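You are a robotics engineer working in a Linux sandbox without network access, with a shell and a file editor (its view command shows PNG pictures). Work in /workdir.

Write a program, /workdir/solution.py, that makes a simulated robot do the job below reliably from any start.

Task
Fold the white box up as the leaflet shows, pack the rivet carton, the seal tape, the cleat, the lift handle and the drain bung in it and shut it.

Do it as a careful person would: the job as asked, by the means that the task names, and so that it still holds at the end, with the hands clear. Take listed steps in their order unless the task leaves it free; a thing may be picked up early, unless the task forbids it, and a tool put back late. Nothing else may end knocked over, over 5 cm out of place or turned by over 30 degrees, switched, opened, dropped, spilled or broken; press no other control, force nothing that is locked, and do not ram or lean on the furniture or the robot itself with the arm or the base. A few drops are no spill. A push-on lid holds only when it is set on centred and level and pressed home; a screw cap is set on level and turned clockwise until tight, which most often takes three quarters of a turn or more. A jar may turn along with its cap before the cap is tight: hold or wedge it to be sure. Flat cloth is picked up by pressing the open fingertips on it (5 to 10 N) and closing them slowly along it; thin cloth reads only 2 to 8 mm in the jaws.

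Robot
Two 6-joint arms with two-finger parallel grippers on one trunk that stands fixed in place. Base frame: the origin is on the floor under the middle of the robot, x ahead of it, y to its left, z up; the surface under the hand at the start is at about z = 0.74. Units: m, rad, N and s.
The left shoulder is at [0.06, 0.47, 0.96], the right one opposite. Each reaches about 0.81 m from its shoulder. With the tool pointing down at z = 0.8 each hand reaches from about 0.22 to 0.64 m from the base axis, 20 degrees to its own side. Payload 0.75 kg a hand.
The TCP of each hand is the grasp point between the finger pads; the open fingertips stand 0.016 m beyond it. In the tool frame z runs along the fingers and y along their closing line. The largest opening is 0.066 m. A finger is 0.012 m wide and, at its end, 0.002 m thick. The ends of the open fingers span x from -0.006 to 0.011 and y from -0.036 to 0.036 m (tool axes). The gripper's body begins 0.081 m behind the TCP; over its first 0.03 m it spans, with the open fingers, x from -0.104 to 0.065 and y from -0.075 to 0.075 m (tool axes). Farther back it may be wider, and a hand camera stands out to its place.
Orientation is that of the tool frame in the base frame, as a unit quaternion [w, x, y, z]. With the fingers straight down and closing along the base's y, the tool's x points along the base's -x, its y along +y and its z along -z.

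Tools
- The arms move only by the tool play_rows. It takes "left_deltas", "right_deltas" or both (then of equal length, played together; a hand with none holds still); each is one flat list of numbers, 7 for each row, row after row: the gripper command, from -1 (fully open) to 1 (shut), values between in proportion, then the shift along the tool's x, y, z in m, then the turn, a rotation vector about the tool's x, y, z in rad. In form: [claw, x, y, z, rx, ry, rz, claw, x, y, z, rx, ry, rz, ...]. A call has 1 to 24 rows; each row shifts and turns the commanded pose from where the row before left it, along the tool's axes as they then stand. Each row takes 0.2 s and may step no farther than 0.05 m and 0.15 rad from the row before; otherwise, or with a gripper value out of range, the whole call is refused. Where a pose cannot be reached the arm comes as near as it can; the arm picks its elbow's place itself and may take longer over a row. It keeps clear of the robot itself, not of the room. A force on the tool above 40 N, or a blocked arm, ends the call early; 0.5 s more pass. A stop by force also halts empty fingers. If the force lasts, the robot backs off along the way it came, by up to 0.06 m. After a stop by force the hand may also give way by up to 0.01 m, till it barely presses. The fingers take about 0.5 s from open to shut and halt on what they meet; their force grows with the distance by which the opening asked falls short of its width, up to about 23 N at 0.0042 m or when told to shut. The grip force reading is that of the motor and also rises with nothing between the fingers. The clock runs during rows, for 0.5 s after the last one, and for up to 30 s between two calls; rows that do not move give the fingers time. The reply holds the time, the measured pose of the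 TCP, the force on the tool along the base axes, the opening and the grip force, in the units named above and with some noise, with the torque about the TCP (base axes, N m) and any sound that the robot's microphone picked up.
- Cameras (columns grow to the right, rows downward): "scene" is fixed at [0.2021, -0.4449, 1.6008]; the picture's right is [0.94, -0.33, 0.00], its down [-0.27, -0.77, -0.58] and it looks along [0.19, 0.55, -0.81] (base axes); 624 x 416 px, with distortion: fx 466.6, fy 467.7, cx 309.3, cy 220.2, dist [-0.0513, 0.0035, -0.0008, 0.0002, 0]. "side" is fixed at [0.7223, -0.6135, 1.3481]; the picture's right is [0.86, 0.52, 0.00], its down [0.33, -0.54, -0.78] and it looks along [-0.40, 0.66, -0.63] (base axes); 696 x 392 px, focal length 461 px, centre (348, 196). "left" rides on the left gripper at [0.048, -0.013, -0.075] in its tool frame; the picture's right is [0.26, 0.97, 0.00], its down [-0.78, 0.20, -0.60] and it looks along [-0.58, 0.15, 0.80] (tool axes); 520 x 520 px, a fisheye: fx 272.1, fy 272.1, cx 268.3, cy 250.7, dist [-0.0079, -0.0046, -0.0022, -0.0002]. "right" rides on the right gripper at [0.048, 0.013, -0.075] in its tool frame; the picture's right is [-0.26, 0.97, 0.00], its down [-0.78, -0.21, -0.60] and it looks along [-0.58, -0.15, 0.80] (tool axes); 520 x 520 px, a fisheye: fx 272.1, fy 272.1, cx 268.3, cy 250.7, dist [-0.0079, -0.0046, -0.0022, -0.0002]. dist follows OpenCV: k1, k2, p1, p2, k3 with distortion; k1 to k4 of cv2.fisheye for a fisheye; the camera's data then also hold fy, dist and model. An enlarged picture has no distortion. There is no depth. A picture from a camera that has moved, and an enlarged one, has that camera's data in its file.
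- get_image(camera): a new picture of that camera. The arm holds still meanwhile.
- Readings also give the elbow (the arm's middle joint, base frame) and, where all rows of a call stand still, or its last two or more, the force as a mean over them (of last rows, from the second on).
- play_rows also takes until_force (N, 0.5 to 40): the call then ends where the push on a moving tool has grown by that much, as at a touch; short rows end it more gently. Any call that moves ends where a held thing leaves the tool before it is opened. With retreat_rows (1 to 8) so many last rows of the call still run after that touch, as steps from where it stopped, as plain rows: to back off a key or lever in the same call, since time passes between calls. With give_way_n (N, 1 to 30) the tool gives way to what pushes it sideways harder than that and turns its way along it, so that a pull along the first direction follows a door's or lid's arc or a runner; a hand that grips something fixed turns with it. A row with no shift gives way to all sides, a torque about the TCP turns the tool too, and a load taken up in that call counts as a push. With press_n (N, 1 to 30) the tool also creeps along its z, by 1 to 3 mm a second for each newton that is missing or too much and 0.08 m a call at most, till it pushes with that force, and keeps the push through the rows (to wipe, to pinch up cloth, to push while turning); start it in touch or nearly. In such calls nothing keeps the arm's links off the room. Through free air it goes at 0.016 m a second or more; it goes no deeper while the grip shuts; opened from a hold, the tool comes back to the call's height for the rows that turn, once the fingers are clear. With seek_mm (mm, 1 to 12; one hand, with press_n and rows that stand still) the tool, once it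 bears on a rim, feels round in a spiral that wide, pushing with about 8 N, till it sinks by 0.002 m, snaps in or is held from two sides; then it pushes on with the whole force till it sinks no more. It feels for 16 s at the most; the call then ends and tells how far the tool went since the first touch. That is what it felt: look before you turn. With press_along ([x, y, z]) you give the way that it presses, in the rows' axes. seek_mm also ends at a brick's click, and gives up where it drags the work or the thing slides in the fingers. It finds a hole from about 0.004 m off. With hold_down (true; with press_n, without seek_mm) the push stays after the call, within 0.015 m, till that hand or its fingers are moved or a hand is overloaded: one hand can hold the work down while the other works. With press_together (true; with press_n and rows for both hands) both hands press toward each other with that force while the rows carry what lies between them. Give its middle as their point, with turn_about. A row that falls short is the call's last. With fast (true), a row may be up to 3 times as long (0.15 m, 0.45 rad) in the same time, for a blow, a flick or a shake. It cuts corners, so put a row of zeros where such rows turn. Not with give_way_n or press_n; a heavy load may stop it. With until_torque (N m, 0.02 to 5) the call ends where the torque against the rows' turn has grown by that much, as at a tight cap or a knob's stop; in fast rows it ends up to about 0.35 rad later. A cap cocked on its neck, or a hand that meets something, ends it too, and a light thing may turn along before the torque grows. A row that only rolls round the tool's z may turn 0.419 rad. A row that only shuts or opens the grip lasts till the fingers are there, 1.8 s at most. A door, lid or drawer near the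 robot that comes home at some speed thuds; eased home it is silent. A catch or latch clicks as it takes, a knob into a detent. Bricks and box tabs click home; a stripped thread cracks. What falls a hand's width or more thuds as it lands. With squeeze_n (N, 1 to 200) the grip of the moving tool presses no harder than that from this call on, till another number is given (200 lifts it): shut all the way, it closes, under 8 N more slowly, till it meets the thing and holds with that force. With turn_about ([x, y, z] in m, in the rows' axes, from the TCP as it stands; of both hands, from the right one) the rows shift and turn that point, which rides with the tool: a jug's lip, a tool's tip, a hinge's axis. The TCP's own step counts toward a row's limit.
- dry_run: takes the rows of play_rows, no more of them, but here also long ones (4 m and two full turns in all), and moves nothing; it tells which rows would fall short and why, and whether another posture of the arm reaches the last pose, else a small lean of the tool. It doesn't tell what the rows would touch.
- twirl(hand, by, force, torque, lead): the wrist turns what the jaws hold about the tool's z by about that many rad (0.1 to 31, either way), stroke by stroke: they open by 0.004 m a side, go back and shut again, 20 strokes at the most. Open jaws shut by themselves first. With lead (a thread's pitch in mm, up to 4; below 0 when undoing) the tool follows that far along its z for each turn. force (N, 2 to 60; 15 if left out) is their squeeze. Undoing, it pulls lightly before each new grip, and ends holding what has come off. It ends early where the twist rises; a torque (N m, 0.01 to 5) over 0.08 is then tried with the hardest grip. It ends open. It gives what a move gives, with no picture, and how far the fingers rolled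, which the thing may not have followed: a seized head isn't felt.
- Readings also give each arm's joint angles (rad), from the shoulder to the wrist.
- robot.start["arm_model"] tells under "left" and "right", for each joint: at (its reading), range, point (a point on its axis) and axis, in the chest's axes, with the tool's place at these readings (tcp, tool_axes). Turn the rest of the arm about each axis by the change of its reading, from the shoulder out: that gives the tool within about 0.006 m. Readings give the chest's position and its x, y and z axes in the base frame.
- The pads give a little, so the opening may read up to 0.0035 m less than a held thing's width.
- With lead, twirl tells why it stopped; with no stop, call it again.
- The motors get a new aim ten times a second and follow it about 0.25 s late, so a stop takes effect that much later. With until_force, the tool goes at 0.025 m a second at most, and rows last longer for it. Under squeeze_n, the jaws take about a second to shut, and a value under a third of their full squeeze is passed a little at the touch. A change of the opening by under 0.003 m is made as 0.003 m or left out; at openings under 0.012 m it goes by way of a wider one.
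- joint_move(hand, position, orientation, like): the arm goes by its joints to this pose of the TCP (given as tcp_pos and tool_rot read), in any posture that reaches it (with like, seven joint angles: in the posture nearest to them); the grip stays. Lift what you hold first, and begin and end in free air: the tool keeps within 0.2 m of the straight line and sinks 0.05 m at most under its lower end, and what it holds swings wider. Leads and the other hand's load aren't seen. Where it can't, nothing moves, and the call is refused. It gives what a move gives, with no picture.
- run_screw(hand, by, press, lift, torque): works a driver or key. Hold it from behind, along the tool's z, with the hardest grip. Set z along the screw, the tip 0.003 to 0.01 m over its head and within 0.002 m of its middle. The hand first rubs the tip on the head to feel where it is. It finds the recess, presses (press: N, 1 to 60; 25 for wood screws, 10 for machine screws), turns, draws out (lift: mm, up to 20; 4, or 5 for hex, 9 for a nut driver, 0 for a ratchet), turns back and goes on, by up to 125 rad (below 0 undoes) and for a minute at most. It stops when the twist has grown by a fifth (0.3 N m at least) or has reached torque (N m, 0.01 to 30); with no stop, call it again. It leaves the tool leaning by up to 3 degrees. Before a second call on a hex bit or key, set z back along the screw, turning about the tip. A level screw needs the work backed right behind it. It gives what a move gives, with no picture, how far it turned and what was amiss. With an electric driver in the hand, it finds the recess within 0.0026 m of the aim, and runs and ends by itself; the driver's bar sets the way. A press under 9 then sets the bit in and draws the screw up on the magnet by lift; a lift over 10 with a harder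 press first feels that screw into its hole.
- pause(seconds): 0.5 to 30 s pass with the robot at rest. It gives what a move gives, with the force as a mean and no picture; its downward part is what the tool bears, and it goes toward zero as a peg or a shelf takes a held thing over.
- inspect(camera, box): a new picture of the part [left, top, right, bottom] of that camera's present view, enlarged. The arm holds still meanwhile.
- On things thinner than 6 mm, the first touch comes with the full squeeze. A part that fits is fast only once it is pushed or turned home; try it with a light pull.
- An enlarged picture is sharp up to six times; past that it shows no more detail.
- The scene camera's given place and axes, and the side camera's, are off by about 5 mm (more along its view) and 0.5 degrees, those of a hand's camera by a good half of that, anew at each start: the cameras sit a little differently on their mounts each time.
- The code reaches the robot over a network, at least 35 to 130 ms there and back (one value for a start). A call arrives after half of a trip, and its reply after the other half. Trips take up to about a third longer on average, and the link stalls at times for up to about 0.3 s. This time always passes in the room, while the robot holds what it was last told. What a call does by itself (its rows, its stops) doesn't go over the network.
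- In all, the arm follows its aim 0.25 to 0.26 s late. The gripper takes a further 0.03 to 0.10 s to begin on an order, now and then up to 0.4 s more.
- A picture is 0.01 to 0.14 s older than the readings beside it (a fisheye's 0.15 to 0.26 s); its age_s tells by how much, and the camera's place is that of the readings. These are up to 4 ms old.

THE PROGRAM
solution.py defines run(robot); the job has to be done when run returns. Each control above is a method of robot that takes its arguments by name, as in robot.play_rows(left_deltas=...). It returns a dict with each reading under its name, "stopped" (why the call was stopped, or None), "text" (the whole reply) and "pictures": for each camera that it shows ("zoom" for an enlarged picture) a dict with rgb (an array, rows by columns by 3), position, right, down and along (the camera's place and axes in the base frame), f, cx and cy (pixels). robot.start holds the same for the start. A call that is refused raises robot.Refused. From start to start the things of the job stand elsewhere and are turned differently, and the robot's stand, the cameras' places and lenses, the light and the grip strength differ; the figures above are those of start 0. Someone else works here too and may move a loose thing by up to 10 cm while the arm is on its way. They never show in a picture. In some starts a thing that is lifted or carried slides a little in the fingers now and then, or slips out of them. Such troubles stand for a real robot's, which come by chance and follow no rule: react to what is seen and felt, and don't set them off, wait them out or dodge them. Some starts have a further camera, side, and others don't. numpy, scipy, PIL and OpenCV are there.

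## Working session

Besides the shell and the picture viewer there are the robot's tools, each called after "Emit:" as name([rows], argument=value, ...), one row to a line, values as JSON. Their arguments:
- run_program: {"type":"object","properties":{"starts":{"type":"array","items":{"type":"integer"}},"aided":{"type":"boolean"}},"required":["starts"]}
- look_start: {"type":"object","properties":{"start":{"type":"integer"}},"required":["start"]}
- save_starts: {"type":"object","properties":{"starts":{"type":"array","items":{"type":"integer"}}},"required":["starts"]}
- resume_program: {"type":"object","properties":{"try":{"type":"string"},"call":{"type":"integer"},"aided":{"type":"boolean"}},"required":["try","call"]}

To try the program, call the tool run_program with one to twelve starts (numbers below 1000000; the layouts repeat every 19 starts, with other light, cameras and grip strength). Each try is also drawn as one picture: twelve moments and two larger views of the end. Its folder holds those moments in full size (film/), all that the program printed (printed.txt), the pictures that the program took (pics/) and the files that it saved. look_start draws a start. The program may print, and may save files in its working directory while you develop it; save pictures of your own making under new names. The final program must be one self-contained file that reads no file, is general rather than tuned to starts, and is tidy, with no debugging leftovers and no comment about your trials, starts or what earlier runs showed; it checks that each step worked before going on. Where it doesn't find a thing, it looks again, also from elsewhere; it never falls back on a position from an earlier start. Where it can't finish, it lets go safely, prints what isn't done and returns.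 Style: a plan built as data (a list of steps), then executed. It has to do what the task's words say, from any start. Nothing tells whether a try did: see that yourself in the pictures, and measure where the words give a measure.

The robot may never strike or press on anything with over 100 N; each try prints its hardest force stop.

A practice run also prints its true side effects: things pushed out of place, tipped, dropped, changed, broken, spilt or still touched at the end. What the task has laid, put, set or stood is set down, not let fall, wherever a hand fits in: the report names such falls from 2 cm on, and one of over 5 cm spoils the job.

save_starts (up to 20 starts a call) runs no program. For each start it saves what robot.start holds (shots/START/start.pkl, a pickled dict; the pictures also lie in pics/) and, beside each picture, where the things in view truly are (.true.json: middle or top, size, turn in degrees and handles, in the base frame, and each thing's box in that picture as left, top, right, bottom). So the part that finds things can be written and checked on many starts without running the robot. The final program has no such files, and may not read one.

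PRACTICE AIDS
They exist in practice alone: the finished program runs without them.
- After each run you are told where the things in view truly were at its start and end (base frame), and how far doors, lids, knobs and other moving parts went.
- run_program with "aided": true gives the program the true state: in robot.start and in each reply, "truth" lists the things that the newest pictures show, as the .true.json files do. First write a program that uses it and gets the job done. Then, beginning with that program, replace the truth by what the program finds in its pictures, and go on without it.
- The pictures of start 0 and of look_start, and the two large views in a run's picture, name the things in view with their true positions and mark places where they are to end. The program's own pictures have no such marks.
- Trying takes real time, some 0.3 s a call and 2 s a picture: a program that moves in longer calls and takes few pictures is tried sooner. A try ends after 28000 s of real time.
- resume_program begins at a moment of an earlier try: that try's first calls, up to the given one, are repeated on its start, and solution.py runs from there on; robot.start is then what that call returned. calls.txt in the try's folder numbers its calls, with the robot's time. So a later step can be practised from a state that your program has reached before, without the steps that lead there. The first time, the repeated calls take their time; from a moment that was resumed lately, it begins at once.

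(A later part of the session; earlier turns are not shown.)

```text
truly, parts that move: white box front wall turns from 90 (shut) to 0 (open) degrees: -0 at the start, -1.7 to 90.6 on the way, 89.4 at the end; white box left side turns from 90 (shut) to 0 (open) degrees: 0 at the start, 0 to 148.5 on the way, 89.1 at the end; white box left front ear turns from 90 (shut) to 0 (open) degrees: -0 at the start, -27.9 to 154.3 on the way, 89.6 at the end; white box wall top turns from 90 (shut) to 0 (open) degrees: -0 at the start, -0.1 to 97.4 on the way, 88.5 at the end; white box inner wall turns from 90 (shut) to 0 (open) degrees: -0 at the start, -0 to 109.9 on the way, 90.6 at the end; white box back wall turns from 90 (shut) to 0 (open) degrees: -0 at the start, -1.1 to 90.5 on the way, 87.5 at the end; white box left back ear turns from 90 (shut) to 0 (open) degrees: 0 at the start, -28.1 to 154.3 on the way, 89.4 at the end; white box right side turns from 90 (shut) to 0 (open) degrees: 0 at the start, 0 to 150.1 on the way, 90 at the end
Done: find the blank and the things
Done: fold the far side up
Done: fold the near side up
Done: fold the near back ear in
Done: fold the far back ear in
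Done: fold the far front ear in
Done: fold the near front ear in
Done: raise the front wall
Done: roll the inner wall over
Done: press the tabs home
Done: lift the lid off the table
Done: fold the far wing
Done: crease the far wing
Done: fold the near wing
Done: crease the near wing
Done: fold the flap
Done: bring the tray near the things
Done: pack the rivet carton
Done: pack the seal tape
Done: pack the cleat
Done: pack the lift handle
Done: pack the drain bung
Done: shut the lid
Done: take the hands away

start 361: the program ran to its end; ended at 963 s after 507 calls; force stops 0; side effects: none; picture: runs/131_start361/film.png
truly, at the start (base frame, m): white box middle [0.323, 0.141, 0.741], turned -16.0 degrees; rivet carton middle [0.587, -0.137, 0.75], turned -1.0 degrees; white box inside top [0.323, 0.143, 0.743], turned -16.0 degrees; seal tape middle [0.674, -0.138, 0.749], turned 147.0 degrees; cleat middle [0.443, -0.148, 0.749], turned -155.0 degrees; lift handle middle [0.492, -0.263, 0.75], turned 152.0 degrees; drain bung middle [0.324, -0.156, 0.75], turned 24.0 degrees; white box front wall middle [0.294, 0.044, 0.741], turned to -0.0 degrees (shut 90.0, open 0.0); white box wall top middle [0.287, 0.017, 0.741], turned to -0.0 degrees (shut 90.0, open 0.0); white box right front ear middle [0.415, 0.008, 0.741], turned to -0.0 degrees (shut 90.0, open 0.0); white box right side middle [0.444, 0.106, 0.741], turned to 0.0 degrees (shut 90.0, open 0.0); white box inner wall middle [0.279, -0.009, 0.741], turned to -0.0 degrees (shut 90.0, open 0.0); white box back wall middle [0.351, 0.238, 0.741], turned to -0.0 degrees (shut 90.0, open 0.0); white box left front ear middle [0.173, 0.078, 0.741], turned to -0.0 degrees (shut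 90.0, open 0.0); white box right back ear middle [0.472, 0.203, 0.741], turned to 0.0 degrees (shut 90.0, open 0.0); white box left side middle [0.202, 0.177, 0.741], turned to 0.0 degrees (shut 90.0, open 0.0)
truly, at the end (base frame, m): white box middle [0.343, 0.078, 0.741], turned -10.0 degrees; rivet carton middle [0.372, 0.075, 0.753], turned 80.0 degrees; white box inside top [0.343, 0.079, 0.743], turned -10.0 degrees; seal tape middle [0.313, 0.054, 0.752], turned 158.0 degrees; cleat middle [0.281, 0.091, 0.752], turned -99.0 degrees; lift handle middle [0.41, 0.062, 0.753], turned 80.0 degrees; drain bung middle [0.328, 0.11, 0.753], turned 80.0 degrees; lamp rocker middle [0.37, -0.386, 0.759], turned -94.0 degrees; lamp rocker middle [0.37, -0.442, 0.759], turned -88.0 degrees; lamp rocker middle [0.37, -0.33, 0.759], turned -87.0 degrees; horn rocker middle [0.37, -0.498, 0.759], turned -92.0 degrees; power outlet barrel middle [0.455, -0.42, 0.76], turned -90.0 degrees; voltmeter middle [0.455, -0.345, 0.754], turned -86.0 degrees; main switch grip middle [0.455, -0.488, 0.756], turned -96.0 degrees; cube relay middle [0.53, -0.421, 0.758], turned -93.0 degrees; cube relay middle [0.53, -0.355, 0.758], turned -85.0 degrees
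truly, parts that move: white box front wall turns from 90 (shut) to 0 (open) degrees: -0 at the start, -1.6 to 90.5 on the way, 89.4 at the end; white box wall top turns from 90 (shut) to 0 (open) degrees: -0 at the start, -0.1 to 97.3 on the way, 90 at the end; white box right front ear turns from 90 (shut) to 0 (open) degrees: -0 at the start, -25.8 to 152.8 on the way, 89.6 at the end; white box right side turns from 90 (shut) to 0 (open) degrees: 0 at the start, 0 to 147.4 on the way, 89.6 at the end; white box inner wall turns from 90 (shut) to 0 (open) degrees: -0 at the start, -0 to 110.3 on the way, 89.2 at the end; white box back wall turns from 90 (shut) to 0 (open) degrees: -0 at the start, -1 to 90.5 on the way, 87.6 at the end; white box left front ear turns from 90 (shut) to 0 (open) degrees: -0 at the start, -41.1 to 153.9 on the way, 89.6 at the end; white box right back ear turns from 90 (shut) to 0 (open) degrees: 0 at the start, -26.1 to 151.6 on the way, 89.4 at the end
Done: find the blank and the things
Done: fold the far side up
Done: fold the near side up
Done: fold the near back ear in
Done: fold the far back ear in
Done: fold the far front ear in
Done: fold the near front ear in
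Done: raise the front wall
Done: roll the inner wall over
Done: press the tabs home
Done: lift the lid off the table
Done: fold the far wing
Done: crease the far wing
Done: fold the near wing
Done: crease the near wing
Done: fold the flap
Done: bring the tray near the things
Done: pack the rivet carton
Done: pack the seal tape
Done: pack the cleat
Done: pack the lift handle
Done: pack the drain bung
Done: shut the lid
Done: take the hands away

start 362: the program ran to its end; ended at 924 s after 502 calls; force stops 0; side effects: none; picture: runs/131_start362/film.png
truly, at the start (base frame, m): white box middle [0.31, 0.175, 0.741], turned -1.0 degrees; rivet carton middle [0.394, -0.08, 0.75], turned -134.0 degrees; white box inside top [0.31, 0.177, 0.743], turned -1.0 degrees; seal tape middle [0.524, -0.23, 0.749], turned -107.0 degrees; cleat middle [0.368, -0.257, 0.749], turned 150.0 degrees; lift handle middle [0.513, -0.061, 0.75], turned 115.0 degrees; drain bung middle [0.295, -0.109, 0.75], turned 32.0 degrees; white box right side middle [0.436, 0.173, 0.741], turned to 0.0 degrees (shut 90.0, open 0.0); white box right front ear middle [0.434, 0.071, 0.741], turned to -0.0 degrees (shut 90.0, open 0.0); white box front wall middle [0.308, 0.074, 0.741], turned to -0.0 degrees (shut 90.0, open 0.0); white box right back ear middle [0.437, 0.274, 0.741], turned to 0.0 degrees (shut 90.0, open 0.0); white box wall top middle [0.307, 0.046, 0.741], turned to -0.0 degrees (shut 90.0, open 0.0); white box back wall middle [0.311, 0.277, 0.741], turned to -0.0 degrees (shut 90.0, open 0.0); white box inner wall middle [0.307, 0.019, 0.741], turned to -0.0 degrees (shut 90.0, open 0.0); white box left side middle [0.183, 0.178, 0.741], turned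 to 0.0 degrees (shut 90.0, open 0.0); white box left front ear middle [0.182, 0.075, 0.741], turned to -0.0 degrees (shut 90.0, open 0.0)
truly, at the end (base frame, m): white box middle [0.337, 0.081, 0.741], turned -8.0 degrees; rivet carton middle [0.367, 0.075, 0.753], turned -98.0 degrees; white box inside top [0.338, 0.083, 0.743], turned -8.0 degrees; seal tape middle [0.312, 0.057, 0.752], turned -63.0 degrees; cleat middle [0.274, 0.085, 0.752], turned 82.0 degrees; lift handle middle [0.404, 0.068, 0.753], turned 81.0 degrees; drain bung middle [0.32, 0.115, 0.753], turned 82.0 degrees; lamp rocker middle [0.37, -0.386, 0.759], turned -94.0 degrees; lamp rocker middle [0.37, -0.442, 0.759], turned -88.0 degrees; lamp rocker middle [0.37, -0.33, 0.759], turned -87.0 degrees; horn rocker middle [0.37, -0.498, 0.759], turned -92.0 degrees; power outlet barrel middle [0.455, -0.42, 0.76], turned -90.0 degrees; voltmeter middle [0.455, -0.345, 0.754], turned -86.0 degrees; main switch grip middle [0.455, -0.488, 0.756], turned -96.0 degrees; cube relay middle [0.53, -0.421, 0.758], turned -93.0 degrees; cube relay middle [0.53, -0.355, 0.758], turned -85.0 degrees
truly, parts that move: white box right side turns from 90 (shut) to 0 (open) degrees: 0 at the start, 0 to 149.2 on the way, 89.9 at the end; white box right front ear turns from 90 (shut) to 0 (open) degrees: -0 at the start, -30.8 to 154.1 on the way, 89.6 at the end; white box front wall turns from 90 (shut) to 0 (open) degrees: -0 at the start, -1.5 to 90.6 on the way, 89.4 at the end; white box right back ear turns from 90 (shut) to 0 (open) degrees: 0 at the start, -31.3 to 152.9 on the way, 90 at the end; white box wall top turns from 90 (shut) to 0 (open) degrees: -0 at the start, -0.1 to 97.2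 on the way, 84.8 at the end; white box back wall turns from 90 (shut) to 0 (open) degrees: -0 at the start, -1 to 90.5 on the way, 87.5 at the end; white box inner wall turns from 90 (shut) to 0 (open) degrees: -0 at the start, -0 to 110.2 on the way, 94.4 at the end; white box left side turns from 90 (shut) to 0 (open) degrees: 0 at the start, 0 to 148.5 on the way, 89 at the end
Done: find the blank and the things
Done: fold the far side up
Done: fold the near side up
Done: fold the near back ear in
Done: fold the far back ear in
Done: fold the far front ear in
Done: fold the near front ear in
Done: raise the front wall
Done: roll the inner wall over
Done: press the tabs home
Done: lift the lid off the table
Done: fold the far wing
Done: crease the far wing
Done: fold the near wing
Done: crease the near wing
Done: fold the flap
Done: bring the tray near the things
Done: pack the rivet carton
Done: pack the seal tape
Done: pack the cleat
Done: pack the lift handle
Done: pack the drain bung
Done: shut the lid
Done: take the hands away

start 363: the program ran to its end; ended at 973 s after 535 calls; force stops 0; side effects: none; picture: runs/131_start363/film.png
truly, at the start (base frame, m): white box middle [0.385, 0.121, 0.741], turned -11.0 degrees; rivet carton middle [0.479, -0.115, 0.75], turned 160.0 degrees; white box inside top [0.386, 0.123, 0.743], turned -11.0 degrees; seal tape middle [0.472, -0.257, 0.749], turned -120.0 degrees; cleat middle [0.576, -0.063, 0.749], turned 158.0 degrees; lift handle middle [0.625, -0.219, 0.75], turned -1.0 degrees; drain bung middle [0.357, -0.17, 0.75], turned 26.0 degrees; white box left side middle [0.261, 0.145, 0.741], turned to 0.0 degrees (shut 90.0, open 0.0); white box front wall middle [0.366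, 0.022, 0.741], turned to -0.0 degrees (shut 90.0, open 0.0); white box left front ear middle [0.242, 0.044, 0.741], turned to -0.0 degrees (shut 90.0, open 0.0); white box wall top middle [0.361, -0.006, 0.741], turned to -0.0 degrees (shut 90.0, open 0.0); white box back wall middle [0.404, 0.221, 0.741], turned to -0.0 degrees (shut 90.0, open 0.0); white box inner wall middle [0.356, -0.032, 0.741], turned to -0.0 degrees (shut 90.0, open 0.0); white box left back ear middle [0.28, 0.244, 0.741], turned to 0.0 degrees (shut 90.0, open 0.0); lamp rocker middle [0.37, -0.33, 0.759], turned -87.0 degrees; white box right side middle [0.509, 0.098, 0.741], turned to 0.0 degrees (shut 90.0, open 0.0)
truly, at the end (base frame, m): white box middle [0.345, 0.078, 0.741], turned -12.0 degrees; rivet carton middle [0.373, 0.075, 0.753], turned -100.0 degrees; white box inside top [0.345, 0.079, 0.743], turned -12.0 degrees; seal tape middle [0.318, 0.058, 0.752], turned -82.0 degrees; cleat middle [0.282, 0.09, 0.752], turned -102.0 degrees; lift handle middle [0.409, 0.063, 0.753], turned 78.0 degrees; drain bung middle [0.329, 0.11, 0.753], turned 78.0 degrees; lamp rocker middle [0.37, -0.386, 0.759], turned -94.0 degrees; lamp rocker middle [0.37, -0.442, 0.759], turned -88.0 degrees; lamp rocker middle [0.37, -0.33, 0.759], turned -87.0 degrees; horn rocker middle [0.37, -0.498, 0.759], turned -92.0 degrees; power outlet barrel middle [0.455, -0.42, 0.76], turned -90.0 degrees; voltmeter middle [0.455, -0.345, 0.754], turned -86.0 degrees; main switch grip middle [0.455, -0.488, 0.756], turned -96.0 degrees; cube relay middle [0.53, -0.421, 0.758], turned -93.0 degrees; cube relay middle [0.53, -0.355, 0.758], turned -85.0 degrees
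truly, parts that move: white box left side turns from 90 (shut) to 0 (open) degrees: 0 at the start, 0 to 147.8 on the way, 89 at the end; white box front wall turns from 90 (shut) to 0 (open) degrees: -0 at the start, -2.2 to 91.3 on the way, 89.4 at the end; white box left front ear turns from 90 (shut) to 0 (open) degrees: -0 at the start, -26.6 to 154.3 on the way, 89.6 at the end; white box wall top turns from 90 (shut) to 0 (open) degrees: -0 at the start, -0.1 to 97.3 on the way, 86.9 at the end; white box back wall turns from 90 (shut) to 0 (open) degrees: -0 at the start, -1 to 90.5 on the way, 87.5 at the end; white box inner wall turns from 90 (shut) to 0 (open) degrees: -0 at the start, -0 to 110.2 on the way, 92.3 at the end; white box left back ear turns from 90 (shut) to 0 (open) degrees: 0 at the start, -26.8 to 155 on the way, 89.4 at the end; white box right side turns from 90 (shut) to 0 (open) degrees: 0 at the start, 0 to 147.6 on the way, 89.9 at the end
Done: find the blank and the things
Done: fold the far side up
Done: fold the near side up
Done: fold the near back ear in
Done: fold the far back ear in
Done: fold the far front ear in
Done: fold the near front ear in
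Done: raise the front wall
Done: roll the inner wall over
Done: press the tabs home
Done: lift the lid off the table
Done: fold the far wing
Done: crease the far wing
Done: fold the near wing
Done: crease the near wing
Done: fold the flap
Done: bring the tray near the things
Done: pack the rivet carton
Done: pack the seal tape
Done: pack the cleat
Done: pack the lift handle
Done: pack the drain bung
Done: shut the lid
Done: take the hands away

start 364: the program ran to its end; ended at 941 s after 509 calls; force stops 0; side effects: hp meter tipped; hp meter was pushed out of place; picture: runs/131_start364/film.png
truly, at the start (base frame, m): white box middle [0.336, 0.142, 0.741], turned 24.0 degrees; rivet carton middle [0.4, -0.235, 0.75], turned 0.0 degrees; white box inside top [0.335, 0.144, 0.743], turned 24.0 degrees; seal tape middle [0.334, -0.148, 0.749], turned 163.0 degrees; cleat middle [0.498, -0.054, 0.749], turned -15.0 degrees; lift handle middle [0.548, -0.193, 0.75], turned 118.0 degrees; drain bung middle [0.45, -0.172, 0.75], turned -18.0 degrees; lamp rocker middle [0.32, -0.28, 0.759], turned -87.0 degrees; voltmeter middle [0.405, -0.295, 0.754], turned -86.0 degrees; white box front wall middle [0.378, 0.05, 0.741], turned to -0.0 degrees (shut 90.0, open 0.0); lamp rocker middle [0.32, -0.336, 0.759], turned -94.0 degrees; white box wall top middle [0.389, 0.025, 0.741], turned to -0.0 degrees (shut 90.0, open 0.0); cube relay middle [0.48, -0.305, 0.758], turned -85.0 degrees; white box inner wall middle [0.401, 0.0, 0.741], turned to -0.0 degrees (shut 90.0, open 0.0); white box left side middle [0.221, 0.09, 0.741], turned to 0.0 degrees (shut 90.0, open 0.0); white box left front ear middle [0.264, -0.003, 0.741], turned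 to -0.0 degrees (shut 90.0, open 0.0)
truly, at the end (base frame, m): white box middle [0.332, 0.074, 0.741], turned -1.0 degrees; rivet carton middle [0.362, 0.075, 0.753], turned -90.0 degrees; white box inside top [0.332, 0.075, 0.743], turned -1.0 degrees; seal tape middle [0.309, 0.051, 0.752], turned -46.0 degrees; cleat middle [0.267, 0.079, 0.752], turned 90.0 degrees; lift handle middle [0.399, 0.068, 0.753], turned 90.0 degrees; drain bung middle [0.31, 0.104, 0.753], turned 88.0 degrees; lamp rocker middle [0.32, -0.392, 0.759], turned -88.0 degrees; horn rocker middle [0.32, -0.448, 0.759], turned -92.0 degrees; lamp rocker middle [0.32, -0.336, 0.759], turned -94.0 degrees; lamp rocker middle [0.32, -0.28, 0.759], turned -87.0 degrees; power outlet barrel middle [0.405, -0.37, 0.76], turned -90.0 degrees; main switch grip middle [0.405, -0.438, 0.756], turned -96.0 degrees; voltmeter middle [0.404, -0.293, 0.766], turned -90.0 degrees; cube relay middle [0.48, -0.371, 0.758], turned -93.0 degrees; cube relay middle [0.48, -0.305, 0.758], turned -85.0 degrees
truly, parts that move: white box front wall turns from 90 (shut) to 0 (open) degrees: -0 at the start, -3.7 to 90.6 on the way, 89.4 at the end; white box wall top turns from 90 (shut) to 0 (open) degrees: -0 at the start, -0.1 to 97.3 on the way, 91.4 at the end; white box inner wall turns from 90 (shut) to 0 (open) degrees: -0 at the start, -0 to 109.5 on the way, 87.8 at the end; white box left side turns from 90 (shut) to 0 (open) degrees: 0 at the start, 0 to 148.4 on the way, 89.7 at the end; white box left front ear turns from 90 (shut) to 0 (open) degrees: -0 at the start, -27.8 to 152.4 on the way, 89.6 at the end; white box lid flap turns from 90 (shut) to 0 (open) degrees: 0 at the start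, -10.5 to 117.3 on the way, 86.3 at the end; white box lid turns from 90 (shut) to 0 (open) degrees: 0 at the start, -6.4 to 93.4 on the way, 93.4 at the end; white box back wall turns from 90 (shut) to 0 (open) degrees: -0 at the start, -1 to 90.5 on the way, 87.5 at the end
Done: find the blank and the things
Done: fold the far side up
Done: fold the near side up
Done: fold the near back ear in
Done: fold the far back ear in
Done: fold the far front ear in
Done: fold the near front ear in
Done: raise the front wall
Done: roll the inner wall over
Done: press the tabs home
Done: lift the lid off the table
Done: fold the far wing
Done: crease the far wing
Done: fold the near wing
Done: crease the near wing
Done: fold the flap
Done: bring the tray near the things
Done: pack the rivet carton
Done: pack the seal tape
Done: pack the cleat
Done: pack the lift handle
Done: pack the drain bung
Done: shut the lid
Done: take the hands away

start 365: the program ran to its end; ended at 1234 s after 700 calls; force stops 0; side effects: none; picture: runs/131_start365/film.png
truly, at the start (base frame, m): white box middle [0.484, 0.214, 0.741], turned 4.0 degrees; rivet carton middle [0.32, -0.048, 0.75], turned 129.0 degrees; white box inside top [0.484, 0.215, 0.743], turned 4.0 degrees; seal tape middle [0.55, -0.033, 0.749], turned 18.0 degrees; cleat middle [0.442, -0.042, 0.749], turned 28.0 degrees; lift handle middle [0.537, -0.129, 0.75], turned 99.0 degrees; drain bung middle [0.435, -0.125, 0.75], turned -22.0 degrees; white box left side middle [0.358, 0.205, 0.741], turned to 0.0 degrees (shut 90.0, open 0.0); white box left back ear middle [0.352, 0.306, 0.741], turned to 0.0 degrees (shut 90.0, open 0.0); white box left front ear middle [0.365, 0.103, 0.741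], turned to -0.0 degrees (shut 90.0, open 0.0); white box back wall middle [0.478, 0.315, 0.741], turned to -0.0 degrees (shut 90.0, open 0.0); white box front wall middle [0.491, 0.112, 0.741], turned to -0.0 degrees (shut 90.0, open 0.0); white box wall top middle [0.493, 0.085, 0.741], turned to -0.0 degrees (shut 90.0, open 0.0); lamp rocker middle [0.37, -0.23, 0.759], turned -87.0 degrees; white box inner wall middle [0.495, 0.057, 0.741], turned to -0.0 degrees (shut 90.0, open 0.0); white box left lid wing middle [0.356, 0.406, 0.741], turned to 0.0 degrees (shut 90.0, open 0.0)
truly, at the end (base frame, m): white box middle [0.375, 0.102, 0.741], turned -1.0 degrees; rivet carton middle [0.405, 0.1, 0.753], turned 90.0 degrees; white box inside top [0.375, 0.104, 0.743], turned -1.0 degrees; seal tape middle [0.351, 0.076, 0.752], turned 61.0 degrees; cleat middle [0.313, 0.097, 0.752], turned 88.0 degrees; lift handle middle [0.443, 0.104, 0.753], turned 89.0 degrees; drain bung middle [0.354, 0.133, 0.753], turned 90.0 degrees; horn rocker middle [0.37, -0.398, 0.759], turned -92.0 degrees; lamp rocker middle [0.37, -0.342, 0.759], turned -88.0 degrees; lamp rocker middle [0.37, -0.286, 0.759], turned -94.0 degrees; main switch grip middle [0.455, -0.388, 0.756], turned -96.0 degrees; lamp rocker middle [0.37, -0.23, 0.759], turned -87.0 degrees; power outlet barrel middle [0.455, -0.32, 0.76], turned -90.0 degrees; voltmeter middle [0.455, -0.245, 0.754], turned -86.0 degrees; white box left back ear middle [0.303, 0.177, 0.766], turned to 89.4 degrees (shut 90.0, open 0.0); cube relay middle [0.53, -0.321, 0.758], turned -93.0 degrees
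truly, parts that move: white box left side turns from 90 (shut) to 0 (open) degrees: 0 at the start, -0.1 to 151.6 on the way, 89.7 at the end; white box left back ear turns from 90 (shut) to 0 (open) degrees: 0 at the start, -39.2 to 154.3 on the way, 89.4 at the end; white box left front ear turns from 90 (shut) to 0 (open) degrees: -0 at the start, -38.8 to 152.8 on the way, 89.6 at the end; white box back wall turns from 90 (shut) to 0 (open) degrees: -0 at the start, -1 to 90.5 on the way, 87.6 at the end; white box front wall turns from 90 (shut) to 0 (open) degrees: -0 at the start, -1.8 to 90.6 on the way, 89.4 at the end; white box wall top turns from 90 (shut) to 0 (open) degrees: -0 at the start, -0.1 to 97.4 on the way, 91.4 at the end; white box inner wall turns from 90 (shut) to 0 (open) degrees: -0 at the start, -0 to 110.6 on the way, 87.8 at the end; white box left lid wing turns from 90 (shut) to 0 (open) degrees: 0 at the start, 0 to 164 on the way, 93.3 at the end
Done: find the blank and the things
Done: fold the far side up (attempt 2)
Done: fold the near side up (attempt 2)
Done: fold the near back ear in
Done: fold the far back ear in
Done: fold the far front ear in
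Done: fold the near front ear in
Done: raise the front wall
Done: roll the inner wall over (attempt 2)
Done: press the tabs home
Done: lift the lid off the table
Done: fold the far wing
Done: crease the far wing
Done: fold the near wing
Done: crease the near wing
Done: fold the flap
Done: bring the tray near the things
Done: pack the rivet carton
Done: pack the seal tape
Done: pack the cleat
Done: pack the lift handle
Done: pack the drain bung
Done: shut the lid
Done: take the hands away

start 366: the program ran to its end; ended at 1031 s after 579 calls; force stops 0; side effects: none; picture: runs/131_start366/film.png
truly, at the start (base frame, m): white box middle [0.388, 0.143, 0.741], turned -21.0 degrees; rivet carton middle [0.361, -0.146, 0.75], turned 108.0 degrees; white box inside top [0.388, 0.144, 0.743], turned -21.0 degrees; seal tape middle [0.649, -0.194, 0.749], turned -98.0 degrees; cleat middle [0.511, -0.297, 0.749], turned 33.0 degrees; lift handle middle [0.499, -0.056, 0.75], turned 178.0 degrees; drain bung middle [0.539, -0.183, 0.75], turned 31.0 degrees; white box front wall middle [0.352, 0.048, 0.741], turned to -0.0 degrees (shut 90.0, open 0.0); white box wall top middle [0.342, 0.022, 0.741], turned to -0.0 degrees (shut 90.0, open 0.0); white box inner wall middle [0.333, -0.004, 0.741], turned to -0.0 degrees (shut 90.0, open 0.0); white box left front ear middle [0.234, 0.091, 0.741], turned to -0.0 degrees (shut 90.0, open 0.0); white box left side middle [0.27, 0.187, 0.741], turned to 0.0 degrees (shut 90.0, open 0.0); white box right front ear middle [0.47, 0.002, 0.741], turned to -0.0 degrees (shut 90.0, open 0.0); white box right side middle [0.506, 0.098, 0.741], turned to 0.0 degrees (shut 90.0, open 0.0); white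 box back wall middle [0.423, 0.237, 0.741], turned to -0.0 degrees (shut 90.0, open 0.0); white box left back ear middle [0.305, 0.281, 0.741], turned to 0.0 degrees (shut 90.0, open 0.0)
truly, at the end (base frame, m): white box middle [0.37, 0.072, 0.741], turned -12.0 degrees; rivet carton middle [0.399, 0.063, 0.753], turned 79.0 degrees; white box inside top [0.371, 0.074, 0.743], turned -12.0 degrees; seal tape middle [0.342, 0.048, 0.752], turned -31.0 degrees; cleat middle [0.308, 0.082, 0.752], turned 79.0 degrees; lift handle middle [0.439, 0.054, 0.753], turned -102.0 degrees; drain bung middle [0.354, 0.102, 0.753], turned 78.0 degrees; lamp rocker middle [0.42, -0.38, 0.759], turned -87.0 degrees; lamp rocker middle [0.42, -0.436, 0.759], turned -94.0 degrees; lamp rocker middle [0.42, -0.492, 0.759], turned -88.0 degrees; horn rocker middle [0.42, -0.548, 0.759], turned -92.0 degrees; voltmeter middle [0.505, -0.395, 0.754], turned -86.0 degrees; power outlet barrel middle [0.505, -0.47, 0.76], turned -90.0 degrees; main switch grip middle [0.505, -0.538, 0.756], turned -96.0 degrees; white box left back ear middle [0.313, 0.159, 0.766], turned to 89.4 degrees (shut 90.0, open 0.0); cube relay middle [0.58, -0.405, 0.758], turned -85.0 degrees
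truly, parts that move: white box front wall turns from 90 (shut) to 0 (open) degrees: -0 at the start, -4 to 91 on the way, 89.4 at the end; white box wall top turns from 90 (shut) to 0 (open) degrees: -0 at the start, -0.1 to 97.4 on the way, 84.2 at the end; white box inner wall turns from 90 (shut) to 0 (open) degrees: -0 at the start, -0 to 110.3 on the way, 94.9 at the end; white box left front ear turns from 90 (shut) to 0 (open) degrees: -0 at the start, -28.9 to 154 on the way, 89.6 at the end; white box left side turns from 90 (shut) to 0 (open) degrees: 0 at the start, 0 to 148.9 on the way, 89.7 at the end; white box right front ear turns from 90 (shut) to 0 (open) degrees: -0 at the start, -27.5 to 151.1 on the way, 89.6 at the end; white box right side turns from 90 (shut) to 0 (open) degrees: 0 at the start, 0 to 148.1 on the way, 89.8 at the end; white box back wall turns from 90 (shut) to 0 (open) degrees: -0 at the start, -1 to 90.5 on the way, 87.5 at the end
Done: find the blank and the things
Done: fold the far side up
Done: fold the near side up
Done: fold the near back ear in
Done: fold the far back ear in
Done: fold the far front ear in
Done: fold the near front ear in
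Done: raise the front wall
Done: roll the inner wall over
Done: press the tabs home
Done: lift the lid off the table
Done: fold the far wing
Done: crease the far wing
Done: fold the near wing
Done: crease the near wing
Done: fold the flap
Done: bring the tray near the things
Done: pack the rivet carton
Done: pack the seal tape
Done: pack the cleat
Done: pack the lift handle
Done: pack the drain bung
Done: shut the lid
Done: take the hands away

start 367: the program ran to its end; ended at 941 s after 515 calls; force stops 0; side effects: none; picture: runs/131_start367/film.png
truly, at the start (base frame, m): white box middle [0.401, 0.099, 0.741], turned 8.0 degrees; rivet carton middle [0.508, -0.193, 0.75], turned 93.0 degrees; white box inside top [0.401, 0.1, 0.743], turned 8.0 degrees; seal tape middle [0.632, -0.188, 0.749], turned -16.0 degrees; cleat middle [0.434, -0.168, 0.749], turned -54.0 degrees; lift handle middle [0.326, -0.335, 0.75], turned -167.0 degrees; drain bung middle [0.341, -0.163, 0.75], turned -19.0 degrees; white box front wall middle [0.414, -0.002, 0.741], turned to -0.0 degrees (shut 90.0, open 0.0); white box left front ear middle [0.29, -0.02, 0.741], turned to -0.0 degrees (shut 90.0, open 0.0); white box wall top middle [0.418, -0.029, 0.741], turned to -0.0 degrees (shut 90.0, open 0.0); white box left side middle [0.276, 0.082, 0.741], turned to 0.0 degrees (shut 90.0, open 0.0); white box inner wall middle [0.422, -0.057, 0.741], turned to -0.0 degrees (shut 90.0, open 0.0); white box back wall middle [0.388, 0.199, 0.741], turned to -0.0 degrees (shut 90.0, open 0.0); white box left back ear middle [0.263, 0.182, 0.741], turned to 0.0 degrees (shut 90.0, open 0.0); lamp rocker middle [0.37, -0.43, 0.759], turned -87.0 degrees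; white box right front ear middle [0.54, 0.014, 0.741], turned to -0.0 degrees (shut 90.0, open 0.0)
truly, at the end (base frame, m): white box middle [0.373, 0.063, 0.741], turned -9.0 degrees; rivet carton middle [0.401, 0.058, 0.753], turned 81.0 degrees; white box inside top [0.373, 0.065, 0.743], turned -9.0 degrees; seal tape middle [0.345, 0.042, 0.752], turned 36.0 degrees; cleat middle [0.309, 0.074, 0.752], turned -99.0 degrees; drain bung middle [0.353, 0.094, 0.753], turned 81.0 degrees; lamp rocker middle [0.37, -0.43, 0.759], turned -87.0 degrees; lamp rocker middle [0.37, -0.486, 0.759], turned -94.0 degrees; lamp rocker middle [0.37, -0.542, 0.759], turned -88.0 degrees; voltmeter middle [0.455, -0.445, 0.754], turned -86.0 degrees; power outlet barrel middle [0.455, -0.52, 0.76], turned -90.0 degrees; horn rocker middle [0.37, -0.598, 0.759], turned -92.0 degrees; cube relay middle [0.53, -0.455, 0.758], turned -85.0 degrees; main switch grip middle [0.455, -0.588, 0.756], turned -96.0 degrees; cube relay middle [0.53, -0.521, 0.758], turned -93.0 degrees; white box left back ear middle [0.311, 0.148, 0.766], turned to 89.4 degrees (shut 90.0, open 0.0)
truly, parts that move: white box front wall turns from 90 (shut) to 0 (open) degrees: -0 at the start, -1.3 to 90.5 on the way, 89.4 at the end; white box left front ear turns from 90 (shut) to 0 (open) degrees: -0 at the start, -34.9 to 154.9 on the way, 89.6 at the end; white box wall top turns from 90 (shut) to 0 (open) degrees: -0 at the start, -0.1 to 97.6 on the way, 89.4 at the end; white box left side turns from 90 (shut) to 0 (open) degrees: 0 at the start, 0 to 150.4 on the way, 89.8 at the end; white box inner wall turns from 90 (shut) to 0 (open) degrees: -0 at the start, -0 to 110.4 on the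 way, 89.8 at the end; white box back wall turns from 90 (shut) to 0 (open) degrees: -0 at the start, -1 to 90.5 on the way, 87.5 at the end; white box left back ear turns from 90 (shut) to 0 (open) degrees: 0 at the start, -35.4 to 155 on the way, 89.4 at the end; white box right front ear turns from 90 (shut) to 0 (open) degrees: -0 at the start, -34.2 to 154.2 on the way, 89.6 at the end
Done: find the blank and the things
Done: fold the far side up
Done: fold the near side up
Done: fold the near back ear in
Done: fold the far back ear in
Done: fold the far front ear in
Done: fold the near front ear in
Done: raise the front wall
Done: roll the inner wall over
Done: press the tabs home
Done: lift the lid off the table
Done: fold the far wing
Done: crease the far wing
Done: fold the near wing
Done: crease the near wing
Done: fold the flap
Done: bring the tray near the things
Done: pack the rivet carton
Done: pack the seal tape
Done: pack the cleat
Done: pack the lift handle
Done: pack the drain bung
Done: shut the lid
Done: take the hands away
```

```bash
cd /workdir && ls runs/131_start364 runs/131_start364/film && ls runs/131_start364/pics | grep png | tr '\n' ' ' && ls dev && grep -n "^def \|^class \|    def " solution.py | tr '\n' ';' | cut -c1-9000
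```

```text
runs/131_start364:
calls.txt
film
film.png
pics
printed.txt
solution.py

runs/131_start364/film:
00_0s.png
01_43s.png
02_69s.png
03_120s.png
04_162s.png
05_232s.png
06_287s.png
07_401s.png
08_508s.png
09_704s.png
10_824s.png
11_941s.png
000_left.png 000_right.png 000_scene.png 000_side.png 002_scene.png 003_side.png 005_left.png 008_left.png 010_left.png 013_left.png 015_left.png 019_left.png 021_left.png 025_right.png 028_right.png 030_right.png 033_right.png 037_right.png 040_right.png 044_right.png 047_right.png 049_right.png 062_zoom.png 063_right.png 064_left.png 065_zoom.png 069_zoom.png 070_left.png 071_zoom.png 090_zoom.png 091_left.png 092_zoom.png 103_zoom.png 104_right.png 105_left.png 106_zoom.png 124_zoom.png 125_left.png 126_zoom.png 136_zoom.png 137_left.png 138_zoom.png 142_zoom.png 143_left.png 144_zoom.png 160_zoom.png 161_left.png 162_zoom.png 176_zoom.png 177_left.png 178_zoom.png 193_zoom.png 194_left.png 195_zoom.png 208_zoom.png 209_left.png 210_zoom.png 218_zoom.png 219_left.png 220_zoom.png 236_zoom.png 237_left.png 238_zoom.png 253_zoom.png 254_left.png 255_zoom.png 263_zoom.png 264_left.png 265_zoom.png 278_zoom.png 279_left.png 280_zoom.png 285_zoom.png 286_left.png 287_zoom.png 296_zoom.png 297_left.png 298_zoom.png 304_zoom.png 305_left.png 306_zoom.png 326_zoom.png 327_right.png 328_zoom.png 337_zoom.png 338_right.png 339_zoom.png 348_zoom.png 349_left.png 350_zoom.png 358_zoom.png 359_left.png 360_zoom.png 364_zoom.png 365_left.png 366_zoom.png 373_zoom.png 374_left.png 375_zoom.png 377_zoom.png 378_left.png 379_zoom.png 386_zoom.png 387_left.png 388_zoom.png 390_zoom.png 391_left.png 392_zoom.png 401_zoom.png 402_left.png 403_zoom.png 407_zoom.png 408_left.png 409_zoom.png 416_zoom.png 417_left.png 418_zoom.png 420_zoom.png 421_left.png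 422_zoom.png 430_zoom.png 431_left.png 432_zoom.png 442_zoom.png 443_left.png 444_zoom.png 449_right.png 456_zoom.png 457_right.png 458_zoom.png 466_right.png 474_zoom.png 475_right.png 476_zoom.png 484_right.png 492_zoom.png 493_right.png 494_zoom.png 504_right.png 510_zoom.png 511_right.png 512_zoom.png 520_right.png 528_zoom.png 529_right.png 530_zoom.png 537_zoom.png 538_right.png 539_left.png 540_zoom.png 556_zoom.png 557_left.png 558_zoom.png all.py
base.py
body.py
body0.py
cal0.py
devtools.py
dry.py
dryall.sh
e1.py
e10.py
e11.py
e12.py
e13.py
e14.py
e15.py
e15_works.py
e16.py
e2.py
e3.py
e4.py
e5.py
e6.py
e7.py
e8.py
e9.py
ed.py
evs.py
evsight.py
evt.py
evw.py
f.sh
final.py
fing0.py
fing1.py
flatfit.py
geo0.py
inside.py
job.py
job_old.py
kin0.py
load.py
mk.py
mont.py
moved.py
moves.py
o.sh
off.py
p.sh
packing.py
parts.txt
pinchpics.py
poses.py
q0.py
rect0.py
rewatch.py
rig.py
sag0.py
sag1.py
sag2.py
sag3.py
simple.py
t.sh
t_top.py
t_vis.py
tail.py
things.py
tips.py
tscan.py
vision.py
vt.py
world.py
x1.py
x2.py
x3.py
x4.py
x5.py
x6.py
x7.py
23:def first(pair):;27:def unit(v):;32:def rotm(v):;36:def rotv(m):;40:def rx(a):;45:def ry(a):;50:def rz(a):;55:def pose(p, r):;61:def inv(t):;65:def read_pose(reply, hand):;75:def shoulder(hand):;79:def chain(hand, q):;95:def fk(hand, q):;99:def jacobian(hand, q):;104:def ik(hand, t):;118:class Camera:;121:    def __init__(self, pic):;129:    def lens(self, p):;147:    def project(self, p):;151:def sample(img, px, border=0.0):;158:def find_steps(img, u, n, reach, hidden=None):;179:def box_panels():;181:    def both(half):;195:        def at(points):;214:def cut_edges(step=0.004):;230:def carried_by():;242:def in_polygon(p, poly):;250:class Box:;253:    def __init__(self, x, y, yaw):;257:    def copy(self, angles=()):;264:    def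 put(self, x, y, yaw):;269:    def lock(self):;275:    def lid_angles(self):;279:    def yaw(self):;282:    def __getitem__(self, name):;285:    def __setitem__(self, name, degrees):;288:    def frames(self):;300:    def seen_edges(self, eye, pick=slice(None)):;314:class View(Camera):;317:    def __init__(self, pic, name, q=None):;330:    def to_rim(self):;339:    def to_line(self):;345:    def bare(self):;355:    def pixels(self, p, length):;359:    def stray(self, p, slack):;363:    def support(self, p, n, slack):;370:    def rims(self, box, pick=slice(None)):;381:    def facing(self, p, normal):;387:    def evidence(self, box, pick):;396:def nudged(t, x):;400:def difference(a, b):;404:def refine(box, views, reaches, place, creases, slack):;443:def seek_place(box, views, shift, turn, pick=slice(None)):;456:def seek_crease(box, views, name, low, high):;460:    def score(angle):;466:def splayed(box, views, name):;472:def seek_lid(box, views):;478:    def tried(angles):;481:    def score(angles):;492:def table_grid(centre, half, cell, z):;498:def find_blank(views, centre, half, yaws, cell=0.005):;525:def sight_blank(view, box):;536:def finger_outline():;546:def find_mount(views, nominal):;551:    def pixels(x, points):;555:    def outline(x):;560:    def contrast(x):;577:class Calibration:;582:    def __init__(self, start):;588:    def footing(self, hand):;593:    def tool(self, hand, q):;596:    def joints(self, hand, tool):;599:    def camera(self, name, q, given):;605:    def add(self, views, box):;620:        def misfit(y):;632:def locate(box, views, shift, loose):;654:def along_edges(corners, pairs, step):;659:def frustum(a, b):;673:def body(hand, q, gap):;682:def apart(a, b):;686:def off_deck(balls):;691:def off_pedestal(hand, balls):;697:def joint_room(q):;702:def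 box_balls(box, step=0.03):;711:class Ground:;715:    def __init__(self):;720:    def grid(self):;723:    def under(self, thing, margin):;726:    def survey(self, overhead, box, things):;742:    def mark(self, things):;748:    def room(self, balls):;757:def rooms(ground, arms):;767:def tray_room(box, tool, gap, balls):;778:def off_block(balls, t, middle, half):;787:def ramp(x, zero, one):;791:def colours(view):;810:def clear_of_hand(view):;821:class Overhead:;824:    def __init__(self, views):;827:    def share(self, colour, grid, unseen=0.0):;837:class Thing:;841:    def __init__(self, name, size, parts, grip, slot, squeeze):;846:    def fell(self):;853:    def round(self):;857:    def sure(self):;861:    def width(self, turn):;864:    def grips(self):;871:    def align(self, t):;877:    def masks(self, parts, yaw, cell):;888:    def seek(self, parts, overhead, centre, half, cell, yaws):;904:    def find(self, overhead, centre, half):;936:def sag(hand, q):;945:def aim(z, y=None, x=None):;952:class Goal:;955:    def __init__(self, p, r, gap=None, push=(0, 0, 0)):;958:    def but(self, by=(0, 0, 0), **new):;961:    def towards(self, other, s):;966:class Trouble(Exception):;970:def require(condition, otherwise):;975:class Rig:;978:    def __init__(self, robot):;991:    def joints(self, hand):;994:    def tip(self, hand):;997:    def gap(self, hand):;1000:    def here(self, hand):;1004:    def miss(self, hand):;1007:    def joints_for(self, hand, goal):;1010:    def rooms(self, **goals):;1018:    def room(self, **paths):;1027:    def row(self, hand, goal, last_q):;1038:    def move(self, speed=0.1, rest=0, trims=None, squeeze=200, **paths):;1067:    def past_deck(self, hand, goal):;1071:    def way(self, hand, a, b):;1078:    def detour(self, hand, a, b):;1082:        def bowed(by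):;1085:        def cost(by):;1090:    def travel(self, hand, goal, clear, below=0.0, squeeze=200):;1107:    def settle(self, hand, within=0.001, axes=(1, 1, 1), tries=4, squeeze=200):;1116:    def learn_trim(self, hand):;1119:    def learn_fingers(self, hand):;1124:    def creep(self, hand, goals):;1129:    def look(self, name, at=None, radius=None):;1143:    def place(self, view):;1147:    def roomiest(self, options, enough=0.005):;1156:    def wait(self, seconds):;1160:    def stations(self, paths, speed):;1171:    def guard(self, stations):;1185:def lean(degrees, heading):;1191:def level(heading):;1195:def polar(radius, degrees):;1199:def at(box, place, z, camera, gap, push=(0, 0, 0), finger=None):;1208:def resting(goal, force):;1214:def pin(box, u, v, tilt, heading, force=10, gap=50, camera=180):;1219:def ear_pinch(box, s, u=105.2, v=-130.5, gap=36, force=5):;1224:def ear_roll(box, s, angles, force=5):;1230:def side_span(box, s, gap, angle=0, force=0):;1236:def side_wedge(box, s, angle, clear=0, inward=0, upward=0):;1242:def side_push(box, s, angle, clear=0):;1251:def swung(box, name, goal, degrees):;1258:def wall_lift(box, angle, out=0, higher=0):;1264:def wall_roll(box, angle, slack):;1273:def grip(box, name, u, v, heading, camera, gap=0, above=0):;1280:def ear_name(s, end):;1284:def ear_turn(box, s, end, angles):;1289:def front_pins(box):;1294:def side_hands(box, s):;1299:def wall_pinch(box, tilt, aside, gap):;1305:def pitched(box, degrees):;1312:def wall_grip(box, aside=28, gap=0):;1317:def wing_turn(box, s, angles):;1322:def flap_turn(box, poses):;1328:def lid_lift(box, angle, clear=0):;1334:def lid_push(box, angle, reach, force=0):;1341:def from_front(box, v, z):;1346:def flap_push(box, lid, flap, clear=0):;1352:def wing_pinch(box, s, steps, out=0):;1363:def side_grip(box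, s, tilt=0):;1367:def floor_pin(box):;1371:def roll_path(box):;1383:def ridge_press(box, u, tilt, force):;1387:def backed(goal, distance, gap=None):;1392:def grasp(thing, t, turn, tilt, skew=0, short=0):;1402:def before_grasp(thing, t, turn, tilt, *rest):;1408:def slots(box, thing, turn):;1414:def in_tray(box, t, margin=0.0):;1418:def lid_raise(box):;1427:def look_down(hand, p, tilt):;1433:def bearing(hand, p):;1438:def pad(box, hand, u, v, tilt, skew):;1444:def slot_reach(box, hand, thing):;1449:class Packer:;1452:    def __init__(self, rig, box, thing):;1461:    def room(self, hand, grip, t):;1473:    def takes(self, ways, t):;1477:    def spots(self):;1485:    def plan(self):;1498:    def fetch(self):;1529:class Job:;1530:    def __init__(self, robot):;1535:    def tour(self, hand, stations, origin=(0, 0)):;1544:    def survey(self):;1565:    def loose_things(self, but=None):;1568:    def note_things(self, overhead):;1573:    def pictures(self, hands, margin):;1580:    def watch(self, *hands, shift=0.012, loose=None):;1588:    def find_box(self, creases):;1601:    def local(self, hand):;1605:    def go(self, hand, goal, above=0.0):;1612:    def go_alone(self, hand, goal):;1616:    def park(self, *hands):;1621:    def press(self, **goals):;1627:    def hold(self, goal):;1631:    def lift(self, *hands, by=0.05):;1634:    def take(self, hand, goal, gap, thick=BOARD):;1642:    def let_go(self, hand, gap, back=0.04):;1647:    def hold_tray(self):;1654:    def leave_tray(self):;1659:    def best_place(self, paths, things, rising, needed, wanted=0.006):;1665:        def merit(p, least):;1688:    def make_room(self, paths, things=(), rising=None, needed=-1):;1700:    def slide(self, way, length, force):;1718:    def drag(self, way, sides):;1731:    def fold_side(self, s):;1745: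    def pinch_ear(self, s):;1761:    def span_side(self, s):;1775:    def wedge_side(self, s):;1789:    def raise_side(self, s):;1808:    def fold_ear(self, s, end):;1811:        def hands(box):;1828:    def raise_front(self):;1854:    def roll_front(self):;1874:    def pinch_front(self):;1891:    def lock_front(self):;1893:        def press_ridge(u, force):;1910:    def stand_lid(self):;1914:        def paths(box):;1939:    def fold_wing(self, s):;1943:        def path(box, count):;1959:    def crease_wing(self, s):;1963:        def path(box):;1981:    def fold_flap(self):;1985:        def path(box, count):;2003:    def ready_tray(self):;2009:    def seek_thing(self, thing, near=None):;2020:    def look_at(self, thing, near):;2025:    def sight(self, thing, hand, near):;2030:    def pack(self, name):;2050:    def shift(self, thing, hand, grip, place):;2057:        def held():;2060:        def lower(goal):;2095:    def shut_box(self):;2103:    def shut_lid(self):;2107:        def lid_angle():;2111:        def paths(box)
```

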